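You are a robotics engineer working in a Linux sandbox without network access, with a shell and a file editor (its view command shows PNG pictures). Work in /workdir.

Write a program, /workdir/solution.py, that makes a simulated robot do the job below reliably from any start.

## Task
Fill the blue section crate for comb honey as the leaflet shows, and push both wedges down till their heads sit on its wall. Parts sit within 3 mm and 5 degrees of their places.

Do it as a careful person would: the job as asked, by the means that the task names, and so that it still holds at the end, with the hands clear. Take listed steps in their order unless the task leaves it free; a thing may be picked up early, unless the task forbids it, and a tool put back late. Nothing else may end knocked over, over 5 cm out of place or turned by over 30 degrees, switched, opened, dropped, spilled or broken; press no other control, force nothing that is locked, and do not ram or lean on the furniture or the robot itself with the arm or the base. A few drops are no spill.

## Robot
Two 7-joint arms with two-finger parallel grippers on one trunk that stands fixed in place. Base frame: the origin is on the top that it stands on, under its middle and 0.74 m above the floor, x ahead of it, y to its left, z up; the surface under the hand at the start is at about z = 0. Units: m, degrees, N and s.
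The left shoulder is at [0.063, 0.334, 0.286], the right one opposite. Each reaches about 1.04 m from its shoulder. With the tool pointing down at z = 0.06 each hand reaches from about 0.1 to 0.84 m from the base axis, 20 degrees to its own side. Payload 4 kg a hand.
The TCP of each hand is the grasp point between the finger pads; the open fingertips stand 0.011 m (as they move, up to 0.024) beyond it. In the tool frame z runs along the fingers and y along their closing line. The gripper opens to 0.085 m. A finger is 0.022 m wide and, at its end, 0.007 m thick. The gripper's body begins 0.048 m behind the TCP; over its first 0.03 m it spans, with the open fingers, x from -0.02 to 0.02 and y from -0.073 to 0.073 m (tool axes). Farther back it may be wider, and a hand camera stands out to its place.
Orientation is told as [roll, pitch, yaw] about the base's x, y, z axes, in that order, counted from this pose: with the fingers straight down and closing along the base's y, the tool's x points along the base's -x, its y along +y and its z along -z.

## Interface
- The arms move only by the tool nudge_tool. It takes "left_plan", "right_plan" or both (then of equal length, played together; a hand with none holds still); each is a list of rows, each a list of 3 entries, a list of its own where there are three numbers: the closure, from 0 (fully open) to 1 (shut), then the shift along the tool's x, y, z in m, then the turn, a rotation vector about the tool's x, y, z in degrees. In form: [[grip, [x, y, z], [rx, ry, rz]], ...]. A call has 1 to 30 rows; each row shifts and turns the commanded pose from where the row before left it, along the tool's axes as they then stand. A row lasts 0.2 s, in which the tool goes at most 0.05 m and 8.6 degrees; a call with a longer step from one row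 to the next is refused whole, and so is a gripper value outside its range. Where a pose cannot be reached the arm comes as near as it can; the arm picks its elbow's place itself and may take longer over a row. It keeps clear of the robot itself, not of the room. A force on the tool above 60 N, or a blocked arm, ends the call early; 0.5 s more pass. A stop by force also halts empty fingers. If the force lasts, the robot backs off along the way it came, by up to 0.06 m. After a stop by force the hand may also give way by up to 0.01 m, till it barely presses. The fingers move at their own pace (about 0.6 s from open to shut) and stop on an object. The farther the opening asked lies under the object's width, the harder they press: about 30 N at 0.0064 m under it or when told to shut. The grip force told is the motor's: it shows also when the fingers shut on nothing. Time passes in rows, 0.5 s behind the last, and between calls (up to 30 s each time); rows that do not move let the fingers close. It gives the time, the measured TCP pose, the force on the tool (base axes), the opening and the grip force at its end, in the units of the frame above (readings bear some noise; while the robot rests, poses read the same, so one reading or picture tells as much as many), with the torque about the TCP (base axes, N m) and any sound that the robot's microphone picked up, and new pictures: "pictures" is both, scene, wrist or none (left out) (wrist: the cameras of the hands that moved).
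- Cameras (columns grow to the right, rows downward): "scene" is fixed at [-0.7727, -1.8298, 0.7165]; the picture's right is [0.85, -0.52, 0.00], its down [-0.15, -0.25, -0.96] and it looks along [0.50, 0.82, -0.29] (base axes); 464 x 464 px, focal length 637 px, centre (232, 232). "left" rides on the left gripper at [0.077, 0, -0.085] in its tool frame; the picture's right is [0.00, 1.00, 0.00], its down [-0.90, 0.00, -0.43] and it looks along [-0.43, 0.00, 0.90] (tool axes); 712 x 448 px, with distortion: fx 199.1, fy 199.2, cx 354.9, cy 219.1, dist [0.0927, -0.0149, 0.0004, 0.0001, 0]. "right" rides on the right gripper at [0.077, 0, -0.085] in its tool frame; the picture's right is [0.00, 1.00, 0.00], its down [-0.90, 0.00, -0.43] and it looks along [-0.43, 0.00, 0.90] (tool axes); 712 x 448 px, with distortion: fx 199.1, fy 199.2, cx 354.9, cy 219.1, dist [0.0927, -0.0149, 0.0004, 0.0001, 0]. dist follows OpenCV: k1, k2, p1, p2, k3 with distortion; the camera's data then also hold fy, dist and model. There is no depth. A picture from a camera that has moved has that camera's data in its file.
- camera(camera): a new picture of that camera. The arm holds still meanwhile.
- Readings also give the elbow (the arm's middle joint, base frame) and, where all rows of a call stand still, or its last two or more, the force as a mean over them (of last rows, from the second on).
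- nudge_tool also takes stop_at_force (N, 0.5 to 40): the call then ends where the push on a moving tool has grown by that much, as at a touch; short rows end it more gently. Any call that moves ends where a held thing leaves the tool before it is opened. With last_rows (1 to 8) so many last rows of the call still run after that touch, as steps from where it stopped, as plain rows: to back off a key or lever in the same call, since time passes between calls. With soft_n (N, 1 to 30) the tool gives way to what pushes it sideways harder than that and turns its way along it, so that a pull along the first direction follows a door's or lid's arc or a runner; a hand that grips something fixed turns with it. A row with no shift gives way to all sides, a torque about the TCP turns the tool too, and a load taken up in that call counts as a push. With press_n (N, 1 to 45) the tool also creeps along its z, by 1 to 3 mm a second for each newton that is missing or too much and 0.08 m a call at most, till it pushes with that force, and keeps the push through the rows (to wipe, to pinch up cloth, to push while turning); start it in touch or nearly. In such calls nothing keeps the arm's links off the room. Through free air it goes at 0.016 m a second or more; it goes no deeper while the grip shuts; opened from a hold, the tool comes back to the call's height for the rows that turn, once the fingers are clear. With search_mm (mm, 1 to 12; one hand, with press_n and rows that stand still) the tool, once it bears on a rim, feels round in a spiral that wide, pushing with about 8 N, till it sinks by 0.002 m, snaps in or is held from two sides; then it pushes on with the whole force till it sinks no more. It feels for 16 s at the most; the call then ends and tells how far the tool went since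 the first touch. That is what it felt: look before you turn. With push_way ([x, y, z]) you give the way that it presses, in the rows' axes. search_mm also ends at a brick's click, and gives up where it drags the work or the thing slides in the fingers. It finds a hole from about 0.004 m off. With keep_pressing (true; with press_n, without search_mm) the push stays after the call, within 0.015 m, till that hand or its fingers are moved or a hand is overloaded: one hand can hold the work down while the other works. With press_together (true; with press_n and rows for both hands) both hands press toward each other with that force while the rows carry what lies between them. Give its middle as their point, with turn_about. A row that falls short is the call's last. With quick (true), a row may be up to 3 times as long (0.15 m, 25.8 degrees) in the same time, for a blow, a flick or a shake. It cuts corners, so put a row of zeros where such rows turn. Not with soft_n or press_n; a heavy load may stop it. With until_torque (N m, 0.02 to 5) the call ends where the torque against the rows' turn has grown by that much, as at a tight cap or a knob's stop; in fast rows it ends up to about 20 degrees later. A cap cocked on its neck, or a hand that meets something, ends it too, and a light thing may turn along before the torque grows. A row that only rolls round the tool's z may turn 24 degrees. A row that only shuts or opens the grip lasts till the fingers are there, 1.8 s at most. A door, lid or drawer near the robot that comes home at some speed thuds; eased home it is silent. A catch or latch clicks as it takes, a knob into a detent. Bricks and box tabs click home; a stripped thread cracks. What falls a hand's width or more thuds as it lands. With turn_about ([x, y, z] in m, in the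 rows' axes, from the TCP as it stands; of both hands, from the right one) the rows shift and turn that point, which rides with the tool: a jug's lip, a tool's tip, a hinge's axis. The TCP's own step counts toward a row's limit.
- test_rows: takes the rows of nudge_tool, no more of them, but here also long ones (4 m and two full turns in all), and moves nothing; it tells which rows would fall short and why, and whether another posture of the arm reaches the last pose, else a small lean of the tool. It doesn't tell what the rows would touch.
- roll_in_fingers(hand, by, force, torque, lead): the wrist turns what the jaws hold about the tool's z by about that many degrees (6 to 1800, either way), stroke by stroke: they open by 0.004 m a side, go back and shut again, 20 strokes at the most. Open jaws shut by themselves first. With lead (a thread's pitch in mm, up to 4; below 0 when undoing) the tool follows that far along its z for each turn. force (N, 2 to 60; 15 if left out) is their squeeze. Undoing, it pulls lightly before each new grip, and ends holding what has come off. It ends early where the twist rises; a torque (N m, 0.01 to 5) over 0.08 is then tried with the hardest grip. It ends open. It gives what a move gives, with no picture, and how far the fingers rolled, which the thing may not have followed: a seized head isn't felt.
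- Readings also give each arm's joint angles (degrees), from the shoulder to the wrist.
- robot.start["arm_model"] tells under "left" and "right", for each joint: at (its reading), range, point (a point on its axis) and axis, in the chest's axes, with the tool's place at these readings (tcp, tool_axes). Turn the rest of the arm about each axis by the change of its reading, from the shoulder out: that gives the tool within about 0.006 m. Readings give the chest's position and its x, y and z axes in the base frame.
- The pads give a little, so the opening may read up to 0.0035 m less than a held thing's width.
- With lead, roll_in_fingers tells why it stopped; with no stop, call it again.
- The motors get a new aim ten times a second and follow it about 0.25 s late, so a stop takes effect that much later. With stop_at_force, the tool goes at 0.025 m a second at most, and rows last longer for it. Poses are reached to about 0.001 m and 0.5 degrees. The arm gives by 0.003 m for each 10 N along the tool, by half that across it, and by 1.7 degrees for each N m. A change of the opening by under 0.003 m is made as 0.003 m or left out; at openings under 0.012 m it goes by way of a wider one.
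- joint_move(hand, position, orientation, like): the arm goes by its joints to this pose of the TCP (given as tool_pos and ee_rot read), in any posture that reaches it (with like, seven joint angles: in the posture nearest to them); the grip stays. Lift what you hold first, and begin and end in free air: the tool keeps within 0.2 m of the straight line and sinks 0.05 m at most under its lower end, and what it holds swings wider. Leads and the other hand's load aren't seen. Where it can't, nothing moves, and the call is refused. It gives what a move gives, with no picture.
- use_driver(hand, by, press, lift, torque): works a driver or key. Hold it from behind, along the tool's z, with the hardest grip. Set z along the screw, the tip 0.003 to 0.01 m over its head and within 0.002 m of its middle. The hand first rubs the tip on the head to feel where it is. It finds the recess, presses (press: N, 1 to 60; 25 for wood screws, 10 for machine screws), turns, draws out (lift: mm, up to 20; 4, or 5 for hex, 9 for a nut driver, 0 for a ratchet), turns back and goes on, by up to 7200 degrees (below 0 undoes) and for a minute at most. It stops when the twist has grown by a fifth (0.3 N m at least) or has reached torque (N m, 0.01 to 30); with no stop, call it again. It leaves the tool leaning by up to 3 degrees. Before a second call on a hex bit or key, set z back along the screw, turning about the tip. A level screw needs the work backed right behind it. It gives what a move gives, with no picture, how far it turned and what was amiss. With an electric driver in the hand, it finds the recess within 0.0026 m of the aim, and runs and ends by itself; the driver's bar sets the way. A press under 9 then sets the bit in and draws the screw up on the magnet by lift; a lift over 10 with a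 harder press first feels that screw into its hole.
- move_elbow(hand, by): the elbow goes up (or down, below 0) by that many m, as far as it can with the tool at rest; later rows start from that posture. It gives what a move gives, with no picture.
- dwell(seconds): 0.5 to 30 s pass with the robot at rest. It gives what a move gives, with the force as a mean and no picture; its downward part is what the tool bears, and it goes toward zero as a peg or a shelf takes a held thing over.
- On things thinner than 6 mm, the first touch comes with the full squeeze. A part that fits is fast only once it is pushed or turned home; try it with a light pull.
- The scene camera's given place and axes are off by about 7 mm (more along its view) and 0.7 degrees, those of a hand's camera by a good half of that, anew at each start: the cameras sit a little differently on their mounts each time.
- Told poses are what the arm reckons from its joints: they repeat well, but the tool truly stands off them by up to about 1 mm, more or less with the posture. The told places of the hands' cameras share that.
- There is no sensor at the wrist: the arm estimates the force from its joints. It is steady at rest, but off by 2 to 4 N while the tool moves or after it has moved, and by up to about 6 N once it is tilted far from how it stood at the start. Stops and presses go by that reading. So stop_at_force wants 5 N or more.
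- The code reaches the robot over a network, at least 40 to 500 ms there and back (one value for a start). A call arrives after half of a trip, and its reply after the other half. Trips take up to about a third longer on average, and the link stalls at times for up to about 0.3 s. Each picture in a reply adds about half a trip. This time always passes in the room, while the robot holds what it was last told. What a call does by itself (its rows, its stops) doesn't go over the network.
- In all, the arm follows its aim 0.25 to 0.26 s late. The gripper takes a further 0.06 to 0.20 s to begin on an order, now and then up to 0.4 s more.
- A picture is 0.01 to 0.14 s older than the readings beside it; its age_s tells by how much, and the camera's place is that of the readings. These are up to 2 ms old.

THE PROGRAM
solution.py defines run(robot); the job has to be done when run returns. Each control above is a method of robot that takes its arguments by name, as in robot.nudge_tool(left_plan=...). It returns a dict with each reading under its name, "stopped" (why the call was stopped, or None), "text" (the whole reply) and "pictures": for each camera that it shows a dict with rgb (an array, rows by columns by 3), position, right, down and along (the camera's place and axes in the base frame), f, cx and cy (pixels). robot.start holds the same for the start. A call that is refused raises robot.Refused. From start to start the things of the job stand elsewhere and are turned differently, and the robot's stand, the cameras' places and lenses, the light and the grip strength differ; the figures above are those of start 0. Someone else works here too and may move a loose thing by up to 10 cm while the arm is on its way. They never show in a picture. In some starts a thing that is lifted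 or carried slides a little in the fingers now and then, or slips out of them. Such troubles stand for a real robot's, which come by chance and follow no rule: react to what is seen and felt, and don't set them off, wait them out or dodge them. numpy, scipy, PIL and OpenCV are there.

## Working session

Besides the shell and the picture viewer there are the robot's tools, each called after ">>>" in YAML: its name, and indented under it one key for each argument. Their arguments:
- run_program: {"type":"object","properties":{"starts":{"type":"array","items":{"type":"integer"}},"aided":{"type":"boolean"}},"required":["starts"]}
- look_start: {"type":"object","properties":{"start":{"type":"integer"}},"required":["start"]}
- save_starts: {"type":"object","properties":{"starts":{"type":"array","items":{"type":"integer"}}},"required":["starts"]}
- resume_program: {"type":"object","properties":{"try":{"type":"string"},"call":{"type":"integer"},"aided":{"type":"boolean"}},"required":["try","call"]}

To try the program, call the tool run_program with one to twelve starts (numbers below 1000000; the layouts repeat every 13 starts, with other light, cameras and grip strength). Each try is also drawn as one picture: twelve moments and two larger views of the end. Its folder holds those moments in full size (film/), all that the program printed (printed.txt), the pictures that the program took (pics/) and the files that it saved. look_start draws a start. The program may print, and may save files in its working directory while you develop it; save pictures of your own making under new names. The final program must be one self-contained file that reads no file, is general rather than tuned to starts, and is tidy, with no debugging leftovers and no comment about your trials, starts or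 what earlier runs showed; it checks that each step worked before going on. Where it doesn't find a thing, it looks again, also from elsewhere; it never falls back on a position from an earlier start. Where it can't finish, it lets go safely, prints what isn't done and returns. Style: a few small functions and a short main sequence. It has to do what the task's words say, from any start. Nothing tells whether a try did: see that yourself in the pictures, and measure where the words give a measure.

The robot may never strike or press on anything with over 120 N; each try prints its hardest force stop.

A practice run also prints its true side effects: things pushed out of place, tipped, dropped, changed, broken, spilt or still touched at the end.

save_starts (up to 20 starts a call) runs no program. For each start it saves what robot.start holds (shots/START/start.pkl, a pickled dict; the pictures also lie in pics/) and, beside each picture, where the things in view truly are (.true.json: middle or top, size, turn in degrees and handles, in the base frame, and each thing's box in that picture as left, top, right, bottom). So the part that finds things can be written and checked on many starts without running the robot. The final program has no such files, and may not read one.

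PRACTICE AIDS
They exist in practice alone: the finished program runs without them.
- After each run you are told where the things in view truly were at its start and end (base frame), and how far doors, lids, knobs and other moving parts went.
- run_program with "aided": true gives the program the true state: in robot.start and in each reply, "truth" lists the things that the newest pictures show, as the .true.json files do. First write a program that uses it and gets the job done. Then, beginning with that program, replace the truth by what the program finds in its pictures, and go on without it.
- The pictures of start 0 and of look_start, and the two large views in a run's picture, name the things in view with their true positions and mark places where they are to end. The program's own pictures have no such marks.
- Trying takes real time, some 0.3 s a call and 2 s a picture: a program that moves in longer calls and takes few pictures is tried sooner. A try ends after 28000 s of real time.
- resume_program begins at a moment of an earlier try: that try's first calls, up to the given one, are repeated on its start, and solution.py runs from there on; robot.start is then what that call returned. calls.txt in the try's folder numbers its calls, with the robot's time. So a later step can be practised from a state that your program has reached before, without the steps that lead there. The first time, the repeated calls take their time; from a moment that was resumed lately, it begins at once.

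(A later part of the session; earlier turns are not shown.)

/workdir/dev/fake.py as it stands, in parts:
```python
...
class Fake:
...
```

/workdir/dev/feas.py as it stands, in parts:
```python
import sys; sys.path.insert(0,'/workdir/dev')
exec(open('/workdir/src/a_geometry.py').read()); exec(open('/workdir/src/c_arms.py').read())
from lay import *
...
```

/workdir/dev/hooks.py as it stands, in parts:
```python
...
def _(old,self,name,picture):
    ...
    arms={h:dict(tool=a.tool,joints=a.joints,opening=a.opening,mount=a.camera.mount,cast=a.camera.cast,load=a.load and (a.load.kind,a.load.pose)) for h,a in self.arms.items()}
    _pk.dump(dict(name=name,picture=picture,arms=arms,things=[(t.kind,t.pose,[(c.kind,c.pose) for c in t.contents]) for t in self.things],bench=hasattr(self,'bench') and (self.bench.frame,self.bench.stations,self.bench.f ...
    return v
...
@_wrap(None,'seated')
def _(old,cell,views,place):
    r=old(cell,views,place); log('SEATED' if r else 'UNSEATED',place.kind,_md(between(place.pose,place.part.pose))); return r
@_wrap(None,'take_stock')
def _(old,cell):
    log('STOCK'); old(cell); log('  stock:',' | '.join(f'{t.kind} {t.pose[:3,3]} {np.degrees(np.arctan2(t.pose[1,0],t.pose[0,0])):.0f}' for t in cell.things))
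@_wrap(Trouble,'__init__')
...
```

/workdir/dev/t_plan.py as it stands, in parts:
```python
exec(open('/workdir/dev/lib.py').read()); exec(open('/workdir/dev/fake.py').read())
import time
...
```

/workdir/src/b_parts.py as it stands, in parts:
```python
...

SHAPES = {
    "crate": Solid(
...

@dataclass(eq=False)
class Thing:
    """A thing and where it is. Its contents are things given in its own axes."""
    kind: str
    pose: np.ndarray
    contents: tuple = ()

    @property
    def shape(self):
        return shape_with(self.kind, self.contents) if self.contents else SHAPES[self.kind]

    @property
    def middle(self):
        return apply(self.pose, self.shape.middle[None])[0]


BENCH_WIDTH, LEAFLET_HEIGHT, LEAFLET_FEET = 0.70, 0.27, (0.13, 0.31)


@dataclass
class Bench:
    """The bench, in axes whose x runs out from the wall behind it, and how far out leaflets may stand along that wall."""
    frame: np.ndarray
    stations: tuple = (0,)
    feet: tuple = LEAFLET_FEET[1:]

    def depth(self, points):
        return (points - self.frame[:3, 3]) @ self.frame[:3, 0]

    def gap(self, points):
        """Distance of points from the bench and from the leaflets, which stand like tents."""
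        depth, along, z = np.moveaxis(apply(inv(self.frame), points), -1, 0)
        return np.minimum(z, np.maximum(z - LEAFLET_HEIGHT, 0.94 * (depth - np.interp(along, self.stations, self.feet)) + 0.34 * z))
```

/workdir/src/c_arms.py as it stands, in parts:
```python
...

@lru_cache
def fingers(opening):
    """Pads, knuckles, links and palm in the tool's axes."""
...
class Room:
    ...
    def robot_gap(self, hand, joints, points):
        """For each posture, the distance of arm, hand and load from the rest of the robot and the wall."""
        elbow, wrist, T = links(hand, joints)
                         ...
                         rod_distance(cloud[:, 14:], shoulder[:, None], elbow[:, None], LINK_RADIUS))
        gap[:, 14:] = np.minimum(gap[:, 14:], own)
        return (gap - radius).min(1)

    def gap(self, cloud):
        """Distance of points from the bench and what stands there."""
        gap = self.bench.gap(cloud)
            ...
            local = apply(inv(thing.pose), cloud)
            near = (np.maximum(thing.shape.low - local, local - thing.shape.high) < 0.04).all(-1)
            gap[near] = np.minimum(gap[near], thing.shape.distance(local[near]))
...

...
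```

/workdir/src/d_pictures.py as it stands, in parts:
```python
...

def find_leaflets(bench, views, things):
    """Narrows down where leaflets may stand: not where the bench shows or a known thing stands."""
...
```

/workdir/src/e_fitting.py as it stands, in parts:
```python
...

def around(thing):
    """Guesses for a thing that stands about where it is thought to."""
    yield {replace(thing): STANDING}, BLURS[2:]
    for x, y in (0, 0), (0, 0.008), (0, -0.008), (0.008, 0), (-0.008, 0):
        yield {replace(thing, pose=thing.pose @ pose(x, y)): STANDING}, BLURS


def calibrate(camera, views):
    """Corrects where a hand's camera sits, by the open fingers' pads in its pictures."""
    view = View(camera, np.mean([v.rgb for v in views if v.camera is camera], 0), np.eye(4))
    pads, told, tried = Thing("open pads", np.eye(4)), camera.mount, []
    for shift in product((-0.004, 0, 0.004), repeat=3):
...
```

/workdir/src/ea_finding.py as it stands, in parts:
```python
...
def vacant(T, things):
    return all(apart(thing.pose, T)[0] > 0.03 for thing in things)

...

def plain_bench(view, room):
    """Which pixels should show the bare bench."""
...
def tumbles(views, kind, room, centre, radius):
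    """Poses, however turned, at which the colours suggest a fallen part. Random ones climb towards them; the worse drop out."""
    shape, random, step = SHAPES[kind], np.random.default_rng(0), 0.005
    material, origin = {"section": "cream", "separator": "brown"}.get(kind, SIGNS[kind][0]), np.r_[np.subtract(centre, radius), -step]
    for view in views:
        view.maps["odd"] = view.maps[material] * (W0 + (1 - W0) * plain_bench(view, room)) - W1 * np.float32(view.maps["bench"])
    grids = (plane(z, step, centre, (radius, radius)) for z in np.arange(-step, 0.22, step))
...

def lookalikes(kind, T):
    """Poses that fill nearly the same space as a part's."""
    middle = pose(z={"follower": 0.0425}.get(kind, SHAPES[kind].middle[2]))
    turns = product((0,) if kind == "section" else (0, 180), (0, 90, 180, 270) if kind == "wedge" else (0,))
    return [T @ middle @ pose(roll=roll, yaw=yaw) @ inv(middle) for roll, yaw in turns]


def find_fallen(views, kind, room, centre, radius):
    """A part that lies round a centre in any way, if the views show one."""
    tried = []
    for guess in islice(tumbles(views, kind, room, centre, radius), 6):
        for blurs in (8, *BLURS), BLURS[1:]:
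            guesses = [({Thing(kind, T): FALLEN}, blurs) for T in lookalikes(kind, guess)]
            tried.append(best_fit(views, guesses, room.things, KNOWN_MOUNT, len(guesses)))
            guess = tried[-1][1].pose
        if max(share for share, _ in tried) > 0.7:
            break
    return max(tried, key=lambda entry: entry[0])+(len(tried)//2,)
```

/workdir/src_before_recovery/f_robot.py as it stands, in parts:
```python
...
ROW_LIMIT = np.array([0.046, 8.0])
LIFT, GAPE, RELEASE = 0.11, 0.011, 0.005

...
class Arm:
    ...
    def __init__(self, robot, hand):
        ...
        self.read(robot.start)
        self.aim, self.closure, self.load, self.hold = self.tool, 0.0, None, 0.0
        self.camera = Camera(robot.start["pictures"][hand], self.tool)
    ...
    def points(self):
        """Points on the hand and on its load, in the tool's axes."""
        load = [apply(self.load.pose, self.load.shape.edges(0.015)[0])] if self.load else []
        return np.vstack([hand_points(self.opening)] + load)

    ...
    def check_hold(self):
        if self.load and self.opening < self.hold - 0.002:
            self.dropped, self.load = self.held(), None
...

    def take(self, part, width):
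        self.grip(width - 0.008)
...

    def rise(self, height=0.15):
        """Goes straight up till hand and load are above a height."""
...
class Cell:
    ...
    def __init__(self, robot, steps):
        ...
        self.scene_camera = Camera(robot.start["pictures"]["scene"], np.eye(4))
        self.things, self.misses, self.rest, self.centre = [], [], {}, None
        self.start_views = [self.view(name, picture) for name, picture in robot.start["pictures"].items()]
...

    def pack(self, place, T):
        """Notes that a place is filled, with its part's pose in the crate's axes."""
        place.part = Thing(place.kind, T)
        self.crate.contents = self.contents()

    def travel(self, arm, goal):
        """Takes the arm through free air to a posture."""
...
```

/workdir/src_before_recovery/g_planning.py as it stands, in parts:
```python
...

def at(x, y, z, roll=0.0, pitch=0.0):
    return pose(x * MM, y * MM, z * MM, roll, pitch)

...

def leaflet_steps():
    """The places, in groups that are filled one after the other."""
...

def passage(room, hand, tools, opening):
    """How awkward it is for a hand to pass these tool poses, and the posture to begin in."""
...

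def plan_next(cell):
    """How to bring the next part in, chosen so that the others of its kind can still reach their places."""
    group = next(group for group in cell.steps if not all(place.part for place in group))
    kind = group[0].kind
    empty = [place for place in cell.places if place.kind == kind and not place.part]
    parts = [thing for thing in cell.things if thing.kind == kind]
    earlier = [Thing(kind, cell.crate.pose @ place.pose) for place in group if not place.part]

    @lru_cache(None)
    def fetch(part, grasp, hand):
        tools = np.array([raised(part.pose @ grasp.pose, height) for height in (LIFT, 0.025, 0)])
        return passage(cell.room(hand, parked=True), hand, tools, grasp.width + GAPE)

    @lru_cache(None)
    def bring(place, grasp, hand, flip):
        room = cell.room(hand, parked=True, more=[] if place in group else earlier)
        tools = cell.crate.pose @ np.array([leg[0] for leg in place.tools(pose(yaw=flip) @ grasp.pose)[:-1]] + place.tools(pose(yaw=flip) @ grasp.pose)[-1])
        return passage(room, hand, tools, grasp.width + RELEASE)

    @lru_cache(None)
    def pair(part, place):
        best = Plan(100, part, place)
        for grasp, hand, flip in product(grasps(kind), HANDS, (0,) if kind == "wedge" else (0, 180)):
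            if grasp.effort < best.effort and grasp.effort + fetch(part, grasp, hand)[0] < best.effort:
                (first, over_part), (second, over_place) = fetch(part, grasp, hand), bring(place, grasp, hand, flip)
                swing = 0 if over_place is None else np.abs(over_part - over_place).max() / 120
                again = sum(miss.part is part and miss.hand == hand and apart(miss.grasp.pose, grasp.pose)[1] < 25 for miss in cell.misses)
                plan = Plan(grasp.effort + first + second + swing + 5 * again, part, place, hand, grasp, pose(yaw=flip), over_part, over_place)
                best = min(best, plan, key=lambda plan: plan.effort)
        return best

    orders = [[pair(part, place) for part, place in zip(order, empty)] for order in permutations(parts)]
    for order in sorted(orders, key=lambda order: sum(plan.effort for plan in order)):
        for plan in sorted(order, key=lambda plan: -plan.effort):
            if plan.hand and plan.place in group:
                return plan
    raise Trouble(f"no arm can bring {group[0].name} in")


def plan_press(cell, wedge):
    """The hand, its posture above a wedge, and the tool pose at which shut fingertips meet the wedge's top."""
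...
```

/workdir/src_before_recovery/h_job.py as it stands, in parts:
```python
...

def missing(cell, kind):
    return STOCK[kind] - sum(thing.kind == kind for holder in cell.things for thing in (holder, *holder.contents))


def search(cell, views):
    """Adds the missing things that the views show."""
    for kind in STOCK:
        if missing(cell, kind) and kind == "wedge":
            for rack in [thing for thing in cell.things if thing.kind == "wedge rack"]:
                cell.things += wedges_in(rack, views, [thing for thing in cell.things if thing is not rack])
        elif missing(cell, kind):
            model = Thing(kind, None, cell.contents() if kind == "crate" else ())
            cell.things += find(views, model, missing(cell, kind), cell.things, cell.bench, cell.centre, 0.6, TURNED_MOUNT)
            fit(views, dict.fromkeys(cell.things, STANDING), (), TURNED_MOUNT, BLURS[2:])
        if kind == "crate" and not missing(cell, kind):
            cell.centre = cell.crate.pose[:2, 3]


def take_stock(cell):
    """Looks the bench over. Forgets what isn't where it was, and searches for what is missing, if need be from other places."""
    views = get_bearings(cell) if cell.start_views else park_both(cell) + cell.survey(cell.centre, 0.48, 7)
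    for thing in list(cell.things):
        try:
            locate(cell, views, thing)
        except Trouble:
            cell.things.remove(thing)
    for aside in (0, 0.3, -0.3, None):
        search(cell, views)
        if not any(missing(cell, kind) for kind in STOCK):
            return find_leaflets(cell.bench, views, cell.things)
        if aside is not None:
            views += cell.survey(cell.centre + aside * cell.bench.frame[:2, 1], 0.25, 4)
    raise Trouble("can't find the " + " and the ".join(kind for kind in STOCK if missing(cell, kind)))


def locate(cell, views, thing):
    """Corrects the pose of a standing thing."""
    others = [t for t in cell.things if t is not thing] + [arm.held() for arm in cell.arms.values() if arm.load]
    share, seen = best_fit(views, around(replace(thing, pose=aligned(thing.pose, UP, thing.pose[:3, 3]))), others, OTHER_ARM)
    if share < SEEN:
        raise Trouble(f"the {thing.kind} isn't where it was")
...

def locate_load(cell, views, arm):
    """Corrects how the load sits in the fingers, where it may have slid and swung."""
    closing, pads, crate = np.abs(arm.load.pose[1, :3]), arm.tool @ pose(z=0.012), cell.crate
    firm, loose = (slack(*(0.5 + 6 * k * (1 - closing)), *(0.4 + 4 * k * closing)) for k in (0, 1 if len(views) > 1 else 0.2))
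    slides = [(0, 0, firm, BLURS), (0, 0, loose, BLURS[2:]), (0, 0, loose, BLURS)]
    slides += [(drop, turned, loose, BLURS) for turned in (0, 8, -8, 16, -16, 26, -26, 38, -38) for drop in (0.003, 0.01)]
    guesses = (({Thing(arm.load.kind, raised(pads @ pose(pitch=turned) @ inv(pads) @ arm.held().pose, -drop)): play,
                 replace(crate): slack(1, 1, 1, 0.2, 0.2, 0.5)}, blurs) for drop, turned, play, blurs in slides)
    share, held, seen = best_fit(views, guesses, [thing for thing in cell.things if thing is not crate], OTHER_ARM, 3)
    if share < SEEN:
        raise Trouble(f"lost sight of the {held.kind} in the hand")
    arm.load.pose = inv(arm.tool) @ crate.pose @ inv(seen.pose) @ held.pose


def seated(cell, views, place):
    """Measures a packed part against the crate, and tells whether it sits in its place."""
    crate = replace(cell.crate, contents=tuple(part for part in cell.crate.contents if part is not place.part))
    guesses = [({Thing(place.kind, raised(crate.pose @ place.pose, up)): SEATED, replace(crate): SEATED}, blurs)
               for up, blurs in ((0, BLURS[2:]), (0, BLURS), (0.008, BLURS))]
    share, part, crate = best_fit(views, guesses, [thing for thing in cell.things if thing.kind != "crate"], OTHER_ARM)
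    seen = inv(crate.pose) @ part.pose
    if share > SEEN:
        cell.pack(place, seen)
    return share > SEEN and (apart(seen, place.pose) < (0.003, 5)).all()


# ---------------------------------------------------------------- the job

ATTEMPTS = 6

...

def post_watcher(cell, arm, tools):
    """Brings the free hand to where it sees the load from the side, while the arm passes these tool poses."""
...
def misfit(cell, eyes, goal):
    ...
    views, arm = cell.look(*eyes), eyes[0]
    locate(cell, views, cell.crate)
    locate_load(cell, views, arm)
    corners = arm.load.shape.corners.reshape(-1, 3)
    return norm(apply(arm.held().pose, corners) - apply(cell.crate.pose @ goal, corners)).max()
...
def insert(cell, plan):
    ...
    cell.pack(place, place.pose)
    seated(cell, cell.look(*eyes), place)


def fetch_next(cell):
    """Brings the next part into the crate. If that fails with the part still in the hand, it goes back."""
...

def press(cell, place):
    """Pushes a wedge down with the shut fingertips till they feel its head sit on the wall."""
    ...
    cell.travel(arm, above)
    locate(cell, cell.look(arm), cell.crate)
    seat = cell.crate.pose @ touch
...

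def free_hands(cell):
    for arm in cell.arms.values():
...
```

```bash
cd /workdir && cat > /tmp/e1.py <<'E'
import sys; sys.path.insert(0,'/workdir/dev')
from ed import *
# ---- parts
sub('src/b_parts.py',('''@lru_cache
def shape_with''','''def turned(kind, **angles):
    """A turn about a part's middle."""
    return pose(*SHAPES[kind].middle) @ pose(**angles) @ pose(*-SHAPES[kind].middle)


@lru_cache
def symmetries(kind):
    """The turns that leave a part as it is, or of a wedge its head."""
    return [turned(kind, pitch=pitch, yaw=yaw) for pitch in ((0, 90, 180, 270) if kind == "section" else (0,)) for yaw in (0, 180)]


@lru_cache
def shape_with'''),
('''        return apply(self.pose, self.shape.middle[None])[0]
''','''        return apply(self.pose, self.shape.middle[None])[0]

    @property
    def points(self):
        return apply(self.pose, self.shape.edges(0.015)[0])

    def levelled(self):
        """The thing, set level if it nearly is."""
        level = aligned(self.pose, UP, self.middle)
        return replace(self, pose=level if apart(level, self.pose)[1] < 2 else self.pose)

    def top_up(self):
        """The thing, with that of its like sides as its top that faces up the most."""
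        return replace(self, pose=max((self.pose @ turn for turn in symmetries(self.kind)[::2]), key=lambda T: T[2, 2]))
'''),
("LEAFLET_FEET = 0.70, 0.27, (0.13, 0.31)","LEAFLET_FEET = 0.70, 0.27, (0.13, 0.31)\nCHART_STEP, CHART_REACH = 0.005, 1.5"),
('''    feet: tuple = LEAFLET_FEET[1:]
''','''    feet: tuple = LEAFLET_FEET[1:]
    bare: np.ndarray = None

    def clearance(self, points):
        """How far the bare bench reaches round the spots under these points."""
        return ndimage.map_coordinates(self.bare, (apply(inv(self.frame), points)[:, :2] + (0, CHART_REACH)).T / CHART_STEP, order=0)
'''))
cut('src/d_pictures.py','def find_leaflets',None,'''def chart(bench, views, things):
    """Notes where the bench is bare. Leaflets stand neither there nor where a known thing does."""
    grid = plane(0.0, CHART_STEP, (BENCH_WIDTH / 2, 0), (BENCH_WIDTH / 2, CHART_REACH))
    cells, depth = apply(bench.frame, grid), grid[..., 0]
    free = ndimage.binary_opening(np.max([view.shows("bench", cells) for view in views], 0) > 0.7, np.ones((3, 3)))
    bench.bare = ndimage.distance_transform_edt(free) * CHART_STEP
    for thing in things:
        free |= thing.shape.distance(apply(inv(thing.pose), cells)) < 0.015
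    for post in (*SHOULDER.values(), 0):
        free |= norm((cells - post)[..., :2]) < 0.065
    feet = np.where(free & (depth > LEAFLET_FEET[0] - MM), depth + CHART_STEP, np.inf).min(0).clip(*LEAFLET_FEET)
    bench.stations, bench.feet = grid[0, :, 1], ndimage.maximum_filter1d(feet, 11)
''')
# ---- arms
sub('src/c_arms.py',('''"""For each posture, the distance of arm, hand and load from the rest of the robot and the wall."""''',
 '''"""For each posture, the distance of arm, hand and load from the rest of the robot and the wall, and of the forearm from all."""'''),
('''        gap[:, 14:] = np.minimum(gap[:, 14:], own)
''','''        gap[:, 14:] = np.minimum(gap[:, 14:], own)
        gap[:, 7:21] = np.minimum(gap[:, 7:21], self.gap(cloud[:, 7:21], 0.11))
'''),
('''    def gap(self, cloud):
        """Distance of points from the bench and what stands there."""''','''    def gap(self, cloud, reach=0.04):
        """Distance of points from the bench and from what stands there within some reach."""'''),
("thing.shape.high) < 0.04).all(-1)","thing.shape.high) < reach).all(-1)"))
# ---- fitting
cut('src/e_fitting.py','def around','def calibrate','''def around(thing):
    """Guesses for a thing that rests about where it is thought to."""
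    thing, resting = thing.levelled(), seen_from(thing.pose, STANDING)
    yield {replace(thing): resting}, BLURS[2:]
    for x, y in (0, 0), (0, 0.008), (0, -0.008), (0.008, 0), (-0.008, 0):
        yield {replace(thing, pose=thing.pose @ pose(x, y)): resting}, BLURS
    if thing.kind in PARTS:
        yield {replace(thing): FALLEN}, BLURS


''')
sub('src/b_parts.py',('SHAPES = {','PARTS = ("separator", "section", "follower", "wedge")\nSHAPES = {'))
# ---- finding
sub('src/ea_finding.py',('''    return all(apart(thing.pose, T)[0] > 0.03 for thing in things)''',
'''    poses = [thing.pose for thing in things] + [thing.pose @ part.pose for thing in things for part in thing.contents]
    return all(apart(taken, T)[0] > 0.03 for taken in poses)'''),
("(W0 + (1 - W0) * plain_bench(view, room)) - W1 * np.float32","(0.65 + 0.35 * plain_bench(view, room)) - 1.5 * np.float32"),("W2 *","0.7 *"),
("np.random.default_rng(0), 0.005","np.random.default_rng(len(views)), 0.005"),
('''def plain_bench''','''def rack_under(separator, follower):
    """The rack in which the two boards stand, if they do."""
    across = follower.pose[:3, 3] - separator.pose[:3, 3]
    if abs(norm(across) - 0.05) < 0.006 and min(separator.pose[2, 2], follower.pose[2, 2]) > 0.99:
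        along = separator.pose[:2, 0] * np.sign(across @ separator.pose[:3, 1])
        return Thing("board rack", pose(*(separator.pose[:3, 3] + across / 2)[:2], yaw=np.degrees(np.arctan2(along[1], along[0]))))


def plain_bench'''))
cut('src/ea_finding.py','def lookalikes',None,'''def lookalikes(kind, T):
    """Poses at which a part fills nearly the same space."""
    turns = product((0,) if kind == "section" else (0, 180), (0, 90, 180, 270) if kind == "wedge" else (0,))
    return [T @ pose(z=-0.05 * (kind == "follower" and roll > 0)) @ turned(kind, roll=roll, yaw=yaw) for roll, yaw in turns]


def find_fallen(views, kind, room, centre):
    """One more part of a kind that lies round a centre in any way, if the views show it."""
    tried = [(0.6, None)]
    for guess in islice(tumbles(views, kind, room, centre, 0.3), 6):
        for blurs in (8, *BLURS), BLURS[1:]:
            guesses = [({Thing(kind, T): FALLEN}, blurs) for T in lookalikes(kind, guess)]
            share, part = best_fit(views, guesses, room.things, KNOWN_MOUNT, len(guesses))
            guess = part.pose
            if (room.gap(part.points) > -0.002).mean() > 0.75:
                tried.append((share, part.top_up()))
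        if max(share for share, _ in tried) > 0.7:
            break
    return max(tried, key=lambda entry: entry[0])[1]
''')
# ---- robot
sub('src/f_robot.py',("self.aim, self.closure, self.load, self.hold = self.tool, 0.0, None, 0.0","self.aim, self.closure = self.tool, 0.0\n        self.load = self.grasp = self.empty = self.dropped = None"),
('''        load = [apply(self.load.pose, self.load.shape.edges(0.015)[0])] if self.load else []
        return np.vstack([hand_points(self.opening)] + load)''','''        return np.vstack([hand_points(self.opening)] + ([self.load.points] if self.load else []))'''),
("self.opening < self.hold - 0.002:","self.opening < self.empty:"),
("self.things, self.misses, self.rest","self.things, self.tries, self.rest"))
cut('src/f_robot.py','    def take(','    def rise','''    def take(self, part, grasp):
        self.grip(grasp.width - 0.008)
        if abs(self.opening - grasp.width) > min(0.004, grasp.width / 2):
            raise Trouble(f"the grip missed the {part.kind}")
        self.grasp, self.empty, self.dropped = grasp, min(self.opening - 0.002, max(grasp.width - 0.005, MM)), None
        self.load = Thing(part.kind, aligned(inv(self.tool) @ part.pose, np.eye(3)[1], np.zeros(3)))
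        self.load.pose[1, 3] = inv(grasp.pose)[1, 3]

    def release(self):
        """Opens the fingers a little and draws them off what they held."""
        away, self.load = self.held().pose[:3, :3] @ self.grasp.out if self.load else UP, None
        self.grip(self.opening + RELEASE)
        self.feel([pose(*BACK_OFF * away) @ self.tool])
        self.move(raised(self.aim, 0.05))

''')
sub('src/f_robot.py',("LIFT, GAPE, RELEASE = 0.11, 0.011, 0.005","LIFT, BACK_OFF, GAPE, RELEASE = 0.11, 0.03, 0.011, 0.005"))
cut('src/f_robot.py','    def pack(','    def travel','''    def pack(self, place, T):
        """Notes the pose, in the crate's axes, of the part in a place; None if there is none."""
        place.part = None if T is None else Thing(place.kind, T)
        self.crate.contents = self.contents()

''')
# ---- planning
sub('src/g_planning.py',('''def at(x, y, z, roll=0.0, pitch=0.0):
    return pose(x * MM, y * MM, z * MM, roll, pitch)''','''def at(x, y, z, roll=0.0, pitch=0.0, yaw=0.0):
    return pose(x * MM, y * MM, z * MM, roll, pitch, yaw)'''),
('''def leaflet_steps''','''class Stop(Place):
    """Where a part is set down to be taken anew."""

    def way(self, side, beside):
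        return [[raised(self.pose, height)] for height in (LIFT, 0.04, 0.002)]


def leaflet_steps'''))
cut('src/g_planning.py','@dataclass(eq=False)\nclass Grasp','def passage','''@dataclass(eq=False)
class Grasp:
    """The tool's pose in a part's axes, and the way off the side that the fingers reach over."""
    pose: np.ndarray
    out: np.ndarray
    width: float
    effort: float

    def backed(self, distance):
        return pose(*distance * self.out) @ self.pose

    def strain(self, T):
        """How awkwardly the hand stands at a part in this pose: leaning, with its camera below, or coming from the side."""
        camera, _, fingers_up = T[2, :3] @ self.pose[:3, :3]
        lean = np.degrees(np.arccos(np.clip(-fingers_up, -1, 1)))
        return lean / 20 + 2 * max(0, -camera) + 3 * (1 - T[2, :3] @ self.out) if lean < 100 else np.inf


# A hold is a pose on a side of the part (z out of it, y the closing line), the width there,
# how deep the fingers may reach, and where along that side. The makeshift ones only serve to reach a stop.
HOLDS = {"section": [(at(0, 0, 108), 48, (22, 18), (0, 25, -25, 42, -42))],
         "separator": [(at(0, 0, 74), 3, (27, 18), (0, 60, -60, 85, -85))],
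         "follower": [(at(0, 0, 135), 10, (24, 18), (0,)), (at(0, 5, 110, -90, -90), 56, (10,), (0,))],
         "wedge": [(at(0, 0, 82, yaw=90), 24, (26, 18), (0,)), (at(0, 0, 82), 20, (26, 18), (0,)),
                   (at(0, 10, 67, -90, -90), 24, (17,), (0,)), (at(12, 0, 67, pitch=90), 20, (20,), (0,))]}
MAKESHIFT = {"section": [(at(52.5, 24, 54, -90, -90), 3, (20,), (0, 15, -15))],
             "separator": [(at(0, 1.5, 37, -90), 74, (4,), (0, 50, -50)), (at(118, 0, 55, pitch=90), 3, (22,), (0,))],
             "follower": [(at(108, 0, 62, pitch=90), 10, (24,), (0,)), (at(75, 0, 85), 10, (24,), (0,))], "wedge": []}
# Roll and pitch at which parts rest on the bench so that they can be taken from there to their places.
RESTS = {"section": [(0, 0), (0, 90), (0, 180), (0, 270)], "separator": [], "follower": [(90, 0)],
         "wedge": [(90, 0), (-90, 0), (0, 90), (0, -90)]}


@lru_cache
def grasps(kind, makeshift):
    found = []
    for side, width, depths, offsets in (MAKESHIFT if makeshift else HOLDS)[kind]:
        sides = [side] if side[2, 2] > 0.9 and not makeshift else [turn @ side for turn in symmetries(kind)]
        for side, offset, tilt, yaw, depth in product(sides, offsets, range(-70, 71, 10), (0, 180), depths):
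            tips = at(offset, 0, 11 * abs(np.sin(np.radians(tilt))) - depth, pitch=tilt)
            T = side @ tips @ pose(yaw=yaw) @ DOWN @ pose(z=-fingertip(width * MM))
            found.append(Grasp(T, side[:3, 2], width * MM, abs(offset) / 25 + 3 * (depth < depths[0])))
    return found


def stops(cell, part):
    """Where a part might be set down: a board in its rack or flat across the crate, others on bare bench nearby."""
    poses, random = [], np.random.default_rng(len(cell.tries))
    if part.kind in ("separator", "follower"):
        slot = at(0, 25 if part.kind == "follower" else -25, 10)
        poses += [rack.pose @ slot for rack in cell.things if rack.kind == "board rack"]
    if part.kind == "separator":
        poses += [cell.crate.pose @ pose(yaw=yaw) @ at(0, -22, 76.5, roll=90) for yaw in (0, 180)]
    for spread, (roll, pitch) in product(np.linspace(0.08, 0.3, 400), RESTS[part.kind]):
        T = pose(yaw=random.uniform(0, 360)) @ pose(roll=roll, pitch=pitch) @ pose(*-part.shape.middle)
        T = pose(*random.normal(part.middle[:2], spread), -Thing(part.kind, T).points[:, 2].min()) @ T
        if cell.bench.clearance(Thing(part.kind, T).points).min() > 0.025 and cell.bench.depth(T[:3, 3]) < BENCH_WIDTH - 0.1:
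            poses.append(T)
    room = Room(cell.bench, [thing for thing in cell.things if thing is not part], None)
    return [Stop("a stop", part.kind, inv(cell.crate.pose) @ T) for T in poses if room.gap(Thing(part.kind, T).points).min() > -0.002]


''')
cut('src/g_planning.py','def plan_next','def plan_press','''def plan_next(cell):
    """How to bring the next part in, chosen so that the others of its kind can still reach their places.

    A part that has fallen on the crate comes first. Where no part can go straight in, one goes to a stop from which it can."""
    group = next(group for group in cell.steps if not all(place.part for place in group))
    kind, crate = group[0].kind, cell.crate
    empty = [place for place in cell.places if place.kind == kind and not place.part]
    parts = [thing for thing in cell.things if thing.kind == kind]
    parts = [part for part in parts if (np.abs(apply(inv(crate.pose), part.points)) < crate.shape.high)[:, :2].all(1).any()] or parts
    earlier = [Thing(kind, crate.pose @ place.pose) for place in group if not place.part]

    @lru_cache(None)
    def fetch(part, grasp, hand):
        tools = [raised(part.pose @ grasp.backed(distance), up) for distance, up in ((0.025, LIFT - 0.025), (0.025, 0), (0, 0))]
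        return passage(cell.room(hand, parked=True, more=[] if part in parts else [part]), hand, np.array(tools), grasp.width + GAPE)

    @lru_cache(None)
    def bring(place, grasp, hand, flip):
        room = cell.room(hand, parked=True, more=earlier if place in empty and place not in group else [])
        legs, leaving = (place.tools(pose(yaw=flip) @ grasp.backed(distance)) for distance in (0, BACK_OFF))
        return passage(room, hand, crate.pose @ np.array([leg[0] for leg in legs[:-1]] + legs[-1] + leaving[-1]), grasp.width + RELEASE)

    @lru_cache(None)
    def pair(part, place):
        best = Plan(100, part, place)
        options = grasps(kind, False) + (grasps(kind, True) if isinstance(place, Stop) else [])
        options = [(grasp.effort + grasp.strain(part.pose) + grasp.strain(place.pose @ pose(yaw=flip)), grasp, flip)
                   for flip in ((0,) if kind == "wedge" else (0, 180)) for grasp in options]
        for (effort, grasp, flip), hand in product(sorted(options, key=lambda option: option[0]), HANDS):
            if effort < best.effort and effort + fetch(part, grasp, hand)[0] < best.effort:
                (first, over_part), (second, over_place) = fetch(part, grasp, hand), bring(place, grasp, hand, flip)
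                swing = 0 if over_place is None else np.abs(over_part - over_place).max() / 120
                again = sum(old.part is part and old.hand == hand and apart(old.grasp.pose, grasp.pose)[1] < 25 for old in cell.tries)
                plan = Plan(effort + first + second + swing + 5 * again, part, place, hand, grasp, pose(yaw=flip), over_part, over_place)
                best = min(best, plan, key=lambda plan: plan.effort)
        return best

    def by_stops():
        for part, stop in ((part, stop) for part in parts for stop in stops(cell, part)[:80]):
            if pair(part, stop).hand:
                there = Thing(kind, crate.pose @ stop.pose).top_up()
                yield pair(part, stop).effort + min(pair(there, place).effort for place in empty if place in group), pair(part, stop)

    orders = [[pair(part, place) for part, place in zip(parts, order)] for order in permutations(empty, len(parts))]
    for order in sorted(orders, key=lambda order: sum(plan.effort for plan in order)):
        for plan in sorted(order, key=lambda plan: -plan.effort):
            if plan.hand and plan.place in group:
                return plan
    ways = list(islice((way for way in by_stops() if way[0] < 100), 8))
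    if not ways:
        raise Trouble(f"no arm can bring {group[0].name} in")
    return min(ways, key=lambda way: way[0])[1]


''')
# ---- job
cut('src/h_job.py','def missing','def locate_load','''def missing(cell, kind):
    return STOCK[kind] - sum(thing.kind == kind for thing in (*cell.things, *cell.contents()))


def wanting(cell):
    return [kind for kind in ("crate", *PARTS) if missing(cell, kind)]


def search(cell, views):
    """Adds the missing things that the views show standing."""
    for kind in STOCK:
        if missing(cell, kind) and kind == "wedge":
            for rack in [thing for thing in cell.things if thing.kind == "wedge rack"]:
                cell.things += wedges_in(rack, views, [thing for thing in cell.things if thing is not rack])
        elif missing(cell, kind):
            model = Thing(kind, None, cell.contents() if kind == "crate" else ())
            cell.things += find(views, model, missing(cell, kind), cell.things, cell.bench, cell.centre, 0.6, TURNED_MOUNT)
            fit(views, {thing: seen_from(thing.pose, STANDING) for thing in cell.things}, (), TURNED_MOUNT, BLURS[2:])
        if missing(cell, "crate"):
            return
        cell.centre = cell.crate.pose[:2, 3]
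    boards = [thing for kind in ("separator", "follower") for thing in cell.things if thing.kind == kind]
    if len(boards) == 2 and (rack := rack_under(*boards)):
        cell.things = [thing for thing in cell.things if thing.kind != rack.kind] + [rack]


def search_fallen(cell, views, spot):
    """Adds the missing parts that the views show lying round a spot."""
    for kind in PARTS:
        while missing(cell, kind) and not missing(cell, "crate") and (part := find_fallen(views, kind, cell.room("left"), spot)):
            cell.things.append(part)


def take_stock(cell):
    """Looks the bench over. Forgets what isn't where it was, and searches for what is missing, if need be from other places."""
    views = get_bearings(cell) if cell.start_views else park_both(cell) + cell.survey(cell.centre, 0.48, 7)
    lost = [thing for thing in cell.things if not locate(cell, views, thing) and thing.kind != "board rack"]
    cell.things = [thing for thing in cell.things if thing not in lost]
    search(cell, views)
    lost = [arm.dropped for arm in cell.arms.values() if arm.dropped] + lost
    spots = [(thing.middle[:2], 0.15) for thing in lost[:3]]
    for spot, radius in spots + [(cell.centre + aside * cell.bench.frame[:2, 1], 0.25) for aside in (0, 0.3, -0.3)]:
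        if wanting(cell):
            views += cell.survey(spot, radius, 4)
            search(cell, views)
            search_fallen(cell, views, spot)
    if wanting(cell):
        raise Trouble("can't find the " + " and the ".join(wanting(cell)))
    chart(cell.bench, views, cell.things)


def locate(cell, views, thing):
    """Corrects the pose of a resting thing. Tells whether the views show it."""
    others = [t for t in cell.things if t is not thing] + [arm.held() for arm in cell.arms.values() if arm.load]
    share, seen = best_fit(views, around(thing), others, OTHER_ARM)
    if share > SEEN:
        thing.pose = seen.pose
    return share > SEEN


def confirm(cell, views, thing):
    if not locate(cell, views, thing):
        raise Trouble(f"the {thing.kind} isn't where it was")


''')
cut('src/h_job.py','def locate_load','# ---------------------------------------------------------------- the job','''def locate_load(cell, views, arm):
    """Corrects how the load sits in the fingers, where it may have slid and swung. Tells whether the views show it."""
    pads, crate = arm.tool @ pose(z=0.012), cell.crate
    firm, loose = (seen_from(arm.load.pose, slack(0.5 + 6 * k, 0.5, 0.5 + 6 * k, 0.4, 0.4 + 4 * k, 0.4))
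                   for k in (0, 1 if len(views) > 1 else 0.2))
    slides = [(0, 0, firm, BLURS), (0, 0, loose, BLURS[2:]), (0, 0, loose, BLURS)]
    slides += [(drop, swing, loose, BLURS) for swing in (0, 8, -8, 16, -16, 26, -26, 38, -38) for drop in (0.003, 0.01)]
    guesses = (({Thing(arm.load.kind, raised(pads @ pose(pitch=swing) @ inv(pads) @ arm.held().pose, -drop)): play,
                 replace(crate): slack(1, 1, 1, 0.2, 0.2, 0.5)}, blurs) for drop, swing, play, blurs in slides)
    share, held, seen = best_fit(views, guesses, [thing for thing in cell.things if thing is not crate], OTHER_ARM, 3)
    if share > SEEN:
        arm.load.pose = inv(arm.tool) @ crate.pose @ inv(seen.pose) @ held.pose
    return share > SEEN


def seated(cell, views, place, limits):
    """Measures a packed part against the crate, and tells whether it sits within a distance and an angle of its place."""
    crate = replace(cell.crate, contents=tuple(part for part in cell.crate.contents if part is not place.part))
    guesses = [({Thing(place.kind, raised(crate.pose @ place.pose, up)): SEATED, replace(crate): SEATED}, blurs)
               for up, blurs in ((0, BLURS[2:]), (0, BLURS), (0.008, BLURS), (0.016, BLURS), (0.024, BLURS))]
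    share, part, crate = best_fit(views, guesses, [thing for thing in cell.things if thing.kind != "crate"], OTHER_ARM)
    seen = inv(crate.pose) @ part.pose
    if share > SEEN:
        cell.pack(place, seen)
    return share > SEEN and (apart(seen, place.pose) < limits).all()


''')
cut('src/h_job.py','ATTEMPTS = 6','def post_watcher','''ATTEMPTS, MOST_FETCHES = 8, 24


def pick(cell, plan):
    arm, part, grasp = cell.arms[plan.hand], plan.part, plan.grasp
    cell.park(cell.arms[other(plan.hand)])
    arm.grip(grasp.width + GAPE)
    cell.travel(arm, plan.over_part)
    for distance in (BACK_OFF, 0):
        confirm(cell, cell.look(arm), part)
        if not arm.feel([part.pose @ grasp.backed(distance)]):
            raise Trouble(f"the hand met something at the {part.kind}")
    arm.take(part, grasp)
    cell.things.remove(part)
    if not arm.feel([raised(arm.tool, 0.06)]):
        raise Trouble(f"the {part.kind} is stuck")
    arm.move(raised(arm.aim, LIFT - 0.06))


''')
sub('src/h_job.py',('''    locate(cell, views, cell.crate)
    locate_load(cell, views, arm)
''','''    confirm(cell, views, cell.crate)
    if not locate_load(cell, views, arm):
        raise Trouble(f"lost sight of the {arm.load.kind} in the hand")
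'''),
('''    seated(cell, cell.look(*eyes), place)
''','''    if not seated(cell, cell.look(*eyes), place, (0.03 if place.kind == "wedge" else 0.007, 10)):
        cell.things.append(Thing(place.kind, cell.crate.pose @ place.part.pose))
        cell.pack(place, None)
        raise Trouble(f"{place.name} doesn't stay in its place")
'''),
("    locate(cell, cell.look(arm), cell.crate)","    confirm(cell, cell.look(arm), cell.crate)"))
cut('src/h_job.py','def fetch_next','def press','''def set_down(cell, arm, above, target):
    """Carries the load to a posture above a pose, sets it down there and lets go."""
    cell.travel(arm, above)
    eyes = [arm] + post_watcher(cell, arm, [target @ inv(arm.load.pose)])
    for height in (0.06, 0.037, 0.01, 0):
        locate_load(cell, cell.look(*eyes), arm)
        if not arm.feel([raised(target, height) @ inv(arm.load.pose)]):
            break
    cell.things.append(arm.held().top_up())
    arm.release()


def fetch_next(cell):
    """Brings the next part into the crate or to a stop. If that fails with the part still in the hand, it goes back."""
    if len(cell.tries) >= MOST_FETCHES:
        raise Trouble("too many tries")
    plan = plan_next(cell)
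    arm = cell.arms[plan.hand]
    cell.tries.append(plan)
    try:
        pick(cell, plan)
        if isinstance(plan.place, Stop):
            set_down(cell, arm, plan.over_place, cell.crate.pose @ plan.place.pose @ plan.flip)
        else:
            insert(cell, plan)
    except Trouble:
        with suppress(Trouble):
            if arm.load:
                arm.rise()
                cell.park(cell.arms[other(plan.hand)])
                set_down(cell, arm, plan.over_part, plan.part.pose)
        raise


''')
cut('src/h_job.py','def free_hands',None,'''def inspect(cell):
    """Measures the parts in the crate, except the separator, which the sections hide."""
    views = cell.survey(cell.crate.pose[:2, 3], 0.15, 4)
    confirm(cell, views, cell.crate)
    amiss = [place.name for place in cell.places[1:] if not seated(cell, views, place, (0.004, 5))]
    if amiss:
        raise Trouble("out of place: " + ", ".join(amiss))


def free_hands(cell):
    for arm in cell.arms.values():
        with suppress(Trouble):
            if arm.squeeze > 5:
                arm.release()
            arm.rise(0.24)


def run(robot):
    cell = Cell(robot, leaflet_steps())
    for _ in range(ATTEMPTS):
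        try:
            take_stock(cell)
            while not all(place.part for place in cell.places):
                fetch_next(cell)
            for place in cell.steps[-1]:
                press(cell, place)
            inspect(cell)
            return print("The crate is filled and wedged.")
        except Trouble as trouble:
            print("Trouble:", trouble)
            free_hands(cell)
    print("Not done:", ", ".join(place.name for place in cell.places if not place.part) or "seating all parts and the wedges")
''')
sub('dev/hooks.py',("def _(old,cell,views,place):\n    r=old(cell,views,place)","def _(old,cell,views,place,lim):\n    r=old(cell,views,place,lim)"),
("bench=hasattr(self,'bench') and (self.bench.frame,self.bench.stations,self.bench.feet)","bench=hasattr(self,'bench') and (self.bench.frame,self.bench.stations,self.bench.feet)"),
("{np.degrees(np.arctan2(t.pose[1,0],t.pose[0,0])):.0f}' for t in cell.things))","{np.degrees(np.arctan2(t.pose[1,0],t.pose[0,0])):.0f}'+(f' TILT {np.degrees(np.arccos(t.pose[2,2])):.0f}' if t.pose[2,2]<0.999 else '') for t in cell.things))"))
E
python /tmp/e1.py && python dev/build.py hooks && cat dev/t_plan.py dev/fake.py
```

```text
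1726 lines
exec(open('/workdir/dev/lib.py').read()); exec(open('/workdir/dev/fake.py').read())
import time
from multiprocessing import Pool
cv2.setNumThreads(1)
def setup(s):
    st=pickle.load(open(f'/workdir/shots/{s}/start.pkl','rb')); cell=Cell(Fake(st),leaflet_steps())
    park_both(cell); cell.things=true_things(s)
    cell.bench=Bench(*pickle.load(open(sorted(glob.glob(f'/workdir/dev/bench{s%13}_*'))[0],'rb')))
    return cell
def one(s):
    t0=time.time(); out=[]
    try:
        cell=setup(s)
        for _ in range(8):
            p=plan_next(cell); arm=cell.arms[p.hand]
            tool=p.grasp.pose; tilt=np.degrees(np.arccos(-tool[2,2]))
            out.append(f"{p.hand[0]}{p.effort:.0f}/{tilt:.0f}")
            cell.park(cell.arms[other(p.hand)]); arm.grip(p.grasp.width+GAPE); cell.travel(arm,p.over_part)
            cell.things.remove(p.part); arm.load=Thing(p.part.kind,inv(p.grasp.pose)); cs=route(cell.room(arm.hand),arm.hand,arm.joints,p.over_place,arm.points(),arm.load)
            L=links(arm.hand,joint_line(cs,3))[2]@arm.load.pose; z,t=L[:,2,3].max()*100,np.degrees(np.arccos(L[:,2,2].clip(-1,1).min()))
            if z>15.5 or t>9: out[-1]+=f"(z{z:.0f},t{t:.0f})"
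            arm.swing(p.over_place)
            tl=[cell.crate.pose@leg[-1] for leg in p.place.tools(p.flip@p.grasp.pose)]; w=post_watcher(cell,arm,tl)
            d=(w[0].tool@w[0].camera.mount)[:3,3]-tl[1][:3,3] if w else None
            out[-1]+=f"[{norm(d)*100:.0f},{abs(unit(d)@tl[1][:3,1]):.1f}]" if w else '[-]'; arm.load=None
            cell.pack(p.place,p.place.pose)
        for w in cell.steps[-1]:
            h,q,T=plan_press(cell,w); out.append(f"P{h[0]}{np.degrees(np.arccos(-T[2,2].round(6))):.0f}")
    except Trouble as e: out.append(str(e))
    return f"{s%13} "+' '.join(out)+f' {time.time()-t0:.0f}s'
if __name__=='__main__':
  with Pool(2) as p:
    for l in p.imap(one,[int(a) for a in sys.argv[1:]] or [0,1,2,3,4,5,6,20,8,9,10,11,12]): print(l,flush=True)
# kinematic stand-in for the robot, for offline checks of the planner
class Fake:
    class Refused(Exception): pass
    def __init__(s,start):
        s.start=start; s.st=dict(start); s.t=0
        s.T={h:pose(*start[h+'_tool_pos'],*start[h+'_ee_rot'])@DOWN for h in HANDS}
    def rep(s,h=None,q=None):
        if h:
            T=s.T[h]; s.st[h+'_tool_pos']=T[:3,3].tolist(); s.st[h+'_ee_rot']=Rotation.from_matrix((T@DOWN)[:3,:3]).as_euler('xyz',degrees=True).tolist()
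            s.st[h+'_joint angles']=list(posture(h,T)[0] if q is None else q)
        s.st['time']=s.t; s.st['text']=''; return dict(s.st)
    def nudge_tool(s,**k):
        h='left' if 'left_plan' in k else 'right'; rows=k[h+'_plan']; assert 1<=len(rows)<=30
        for g,d,r in rows:
            assert norm(d)<=0.05 and norm(r)<=8.6,(d,r)
            s.T[h]=s.T[h]@twist(np.r_[d,np.radians(r)]); s.st[h+'_gripper_width']=0.085*(1-g); s.t+=0.2
        s.t+=0.7
        return s.rep(h)
    def test_rows(s,**k): return {'text':''}
    def joint_move(s,hand,position,orientation,like):
        s.T[hand]=pose(*position,*orientation)@DOWN; s.t+=4; return s.rep(hand,like)
    def dwell(s,seconds): s.t+=seconds; return s.rep()
    def camera(s,camera): return {'pictures':{camera:s.start['pictures'][camera]}}
```

```bash
cd /workdir && cat > dev/t_fall3.py <<'E'
exec(open('/workdir/dev/t_fall.py').read()); exec(open('/workdir/dev/fake.py').read())
import os
cv2.setNumThreads(1)
k=int(sys.argv[1]); F=f'/workdir/dev/fallen{k}.pkl'
if not os.path.exists(F):
    out=[]
    for run,kind,ns,mid,views,th,bench,new,alltrue in islice(cases(),k,None,2):
        t=find_fallen(views,kind,Room(bench,th,None),mid[:2])
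        d=t and min(norm(t.middle-x['centre']) for x in alltrue)*1000
        if not t or d>4: print('miss',run,kind,ns[0],d); continue
        chart(bench,views+[load_view(run,n)[0] for n in range(5,12)][:0],th+[t]); bench.stations,bench.feet=views[0].d['bench'][1:]
        out.append((run,kind,ns[0],t.pose,[(x.kind,x.pose,[(c.kind,c.pose) for c in x.contents]) for x in th],(bench.frame,bench.stations,bench.feet,bench.bare.astype(np.float32))))
    pickle.dump(out,open(F,'wb'))
def setup(run,kind,n,T,th,b):
    st=pickle.load(open(f'/workdir/shots/{start_of(run)%13}/start.pkl','rb')); cell=Cell(Fake(st),leaflet_steps()); cell.bench=Bench(*b)
    park_both(cell); part=Thing(kind,T); cell.things=[Thing(t[0],t[1],tuple(Thing(*c) for c in t[2])) for t in th]
    for t in cell.things:
        if t.kind==kind: t.kind,t.contents='open pads',(Thing(kind,np.eye(4)),)
    cell.things.append(part)
    have=sum(c.kind==kind for c in cell.crate.contents)
    for p in cell.places:
        if p.kind==kind and not have: break
        have-=p.kind==kind; p.part=True
    return cell,part
def show(p): 
    a,b=p.part.pose@p.grasp.pose,p.place.pose@p.flip@p.grasp.pose
    return f"{'STOP z%.0f'%(p.place.pose[2,3]*1000) if isinstance(p.place,Stop) else 'in'} {p.hand[0]} e{p.effort:.0f} w{p.grasp.width*1000:.0f} lean {np.degrees(np.arccos(-a[2,2].clip(-1,1))):.0f}>{np.degrees(np.arccos(-b[2,2].clip(-1,1))):.0f}"
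if sys.argv[0].endswith('t_fall3.py'):
  for case in pickle.load(open(F,'rb')):
    if len(sys.argv)>2 and f'{case[0][9:]}:{case[2]}' not in sys.argv[2:] and case[1] not in sys.argv[2:]: continue
    cell,part=setup(*case); t0=time.time(); out=[]
    try:
        for _ in range(2):
            p=plan_next(cell); out.append(show(p)); arm=cell.arms[p.hand]
            cell.park(cell.arms[other(p.hand)]); arm.grip(p.grasp.width+GAPE); cell.travel(arm,p.over_part)
            cell.things.remove(p.part); arm.load=Thing(p.part.kind,inv(p.grasp.pose)); cell.travel(arm,p.over_place); arm.load=None
            if not isinstance(p.place,Stop): break
            cell.things.append(Thing(p.part.kind,cell.crate.pose@p.place.pose@p.flip).top_up())
    except Trouble as e: out.append('** '+str(e))
    print(case[0][9:],case[1][:3],case[2],f"z{part.middle[2]*1000:.0f} t{np.degrees(np.arccos(part.pose[2,2].clip(-1,1))):.0f} d{cell.bench.depth(part.middle):.2f}",' | '.join(out),f'{time.time()-t0:.0f}s',flush=True)
E
export OMP_NUM_THREADS=1; (timeout 1500 python dev/t_fall3.py 0 > /tmp/f0.txt 2>&1 & timeout 1500 python dev/t_fall3.py 1 > /tmp/f1.txt 2>&1; wait); cat /tmp/f0.txt /tmp/f1.txt | sort -k2,2 -k1,1n -k3,3n
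```

```text
                                                                               ~~~~~~~~~~~^^^^^^^^^^^^^^^^^^
                                                                               ~~~~~~~~~~~^^^^^^^^^^^^^^^^^^
                     ^^^^^^^^^^^^^^^^^^^^^^^^^
                     ^^^^^^^^^^^^^^^^^^^^^^^^^
           ~~~~~~~~~~~~^^^^^^^^^^^^^
           ~~~~~~~~~~~~^^^^^^^^^^^^^
    arm.swing(joints)
    arm.swing(joints)
    self.check_hold()
    self.check_hold()
    ~~~~~~~~~^^^^^^^^
    ~~~~~~~~~^^^^^^^^
    ~~~~~~~~~~~~~~~^^
    ~~~~~~~~~~~~~~~^^
  File "/workdir/dev/t_fall3.py", line 36, in <module>
  File "/workdir/dev/t_fall3.py", line 36, in <module>
  File "/workdir/src/f_robot.py", line 112, in swing
  File "/workdir/src/f_robot.py", line 112, in swing
  File "/workdir/src/f_robot.py", line 246, in travel
  File "/workdir/src/f_robot.py", line 246, in travel
  File "/workdir/src/f_robot.py", line 51, in arrived
  File "/workdir/src/f_robot.py", line 51, in arrived
  File "/workdir/src/f_robot.py", line 55, in check_hold
  File "/workdir/src/f_robot.py", line 55, in check_hold
TypeError: '<' not supported between instances of 'float' and 'NoneType'
TypeError: '<' not supported between instances of 'float' and 'NoneType'
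Traceback (most recent call last):
Traceback (most recent call last):
miss 017_start10 follower 88 None
miss 017_start10 wedge 98 128.29647035270312
miss 017_start6 follower 64 None
miss 017_start6 wedge 74 None
miss 017_start6 wedge 84 None
    cell.things.remove(p.part); arm.load=Thing(p.part.kind,inv(p.grasp.pose)); cell.travel(arm,p.over_place); arm.load=None
    cell.things.remove(p.part); arm.load=Thing(p.part.kind,inv(p.grasp.pose)); cell.travel(arm,p.over_place); arm.load=None
    if not self.arrived(reply, goal):
    if not self.arrived(reply, goal):
    if self.load and self.opening < self.empty:
    if self.load and self.opening < self.empty:
```

```bash
cd /workdir && sed -i 's/arm.load=Thing(p.part.kind,inv(p.grasp.pose));/arm.empty=0; arm.load=Thing(p.part.kind,inv(p.grasp.pose));/' dev/t_fall3.py dev/t_plan.py; export OMP_NUM_THREADS=1; (timeout 1500 python dev/t_fall3.py 0 > /tmp/f0.txt 2>&1 & timeout 1500 python dev/t_fall3.py 1 > /tmp/f1.txt 2>&1; wait); cat /tmp/f0.txt /tmp/f1.txt | sort -k2,2 -k1,1n -k3,3n
```

```text
Still running in the background as job /tmp/bash_jobs.1000/f4826a3fca00 (pid 10784).
```

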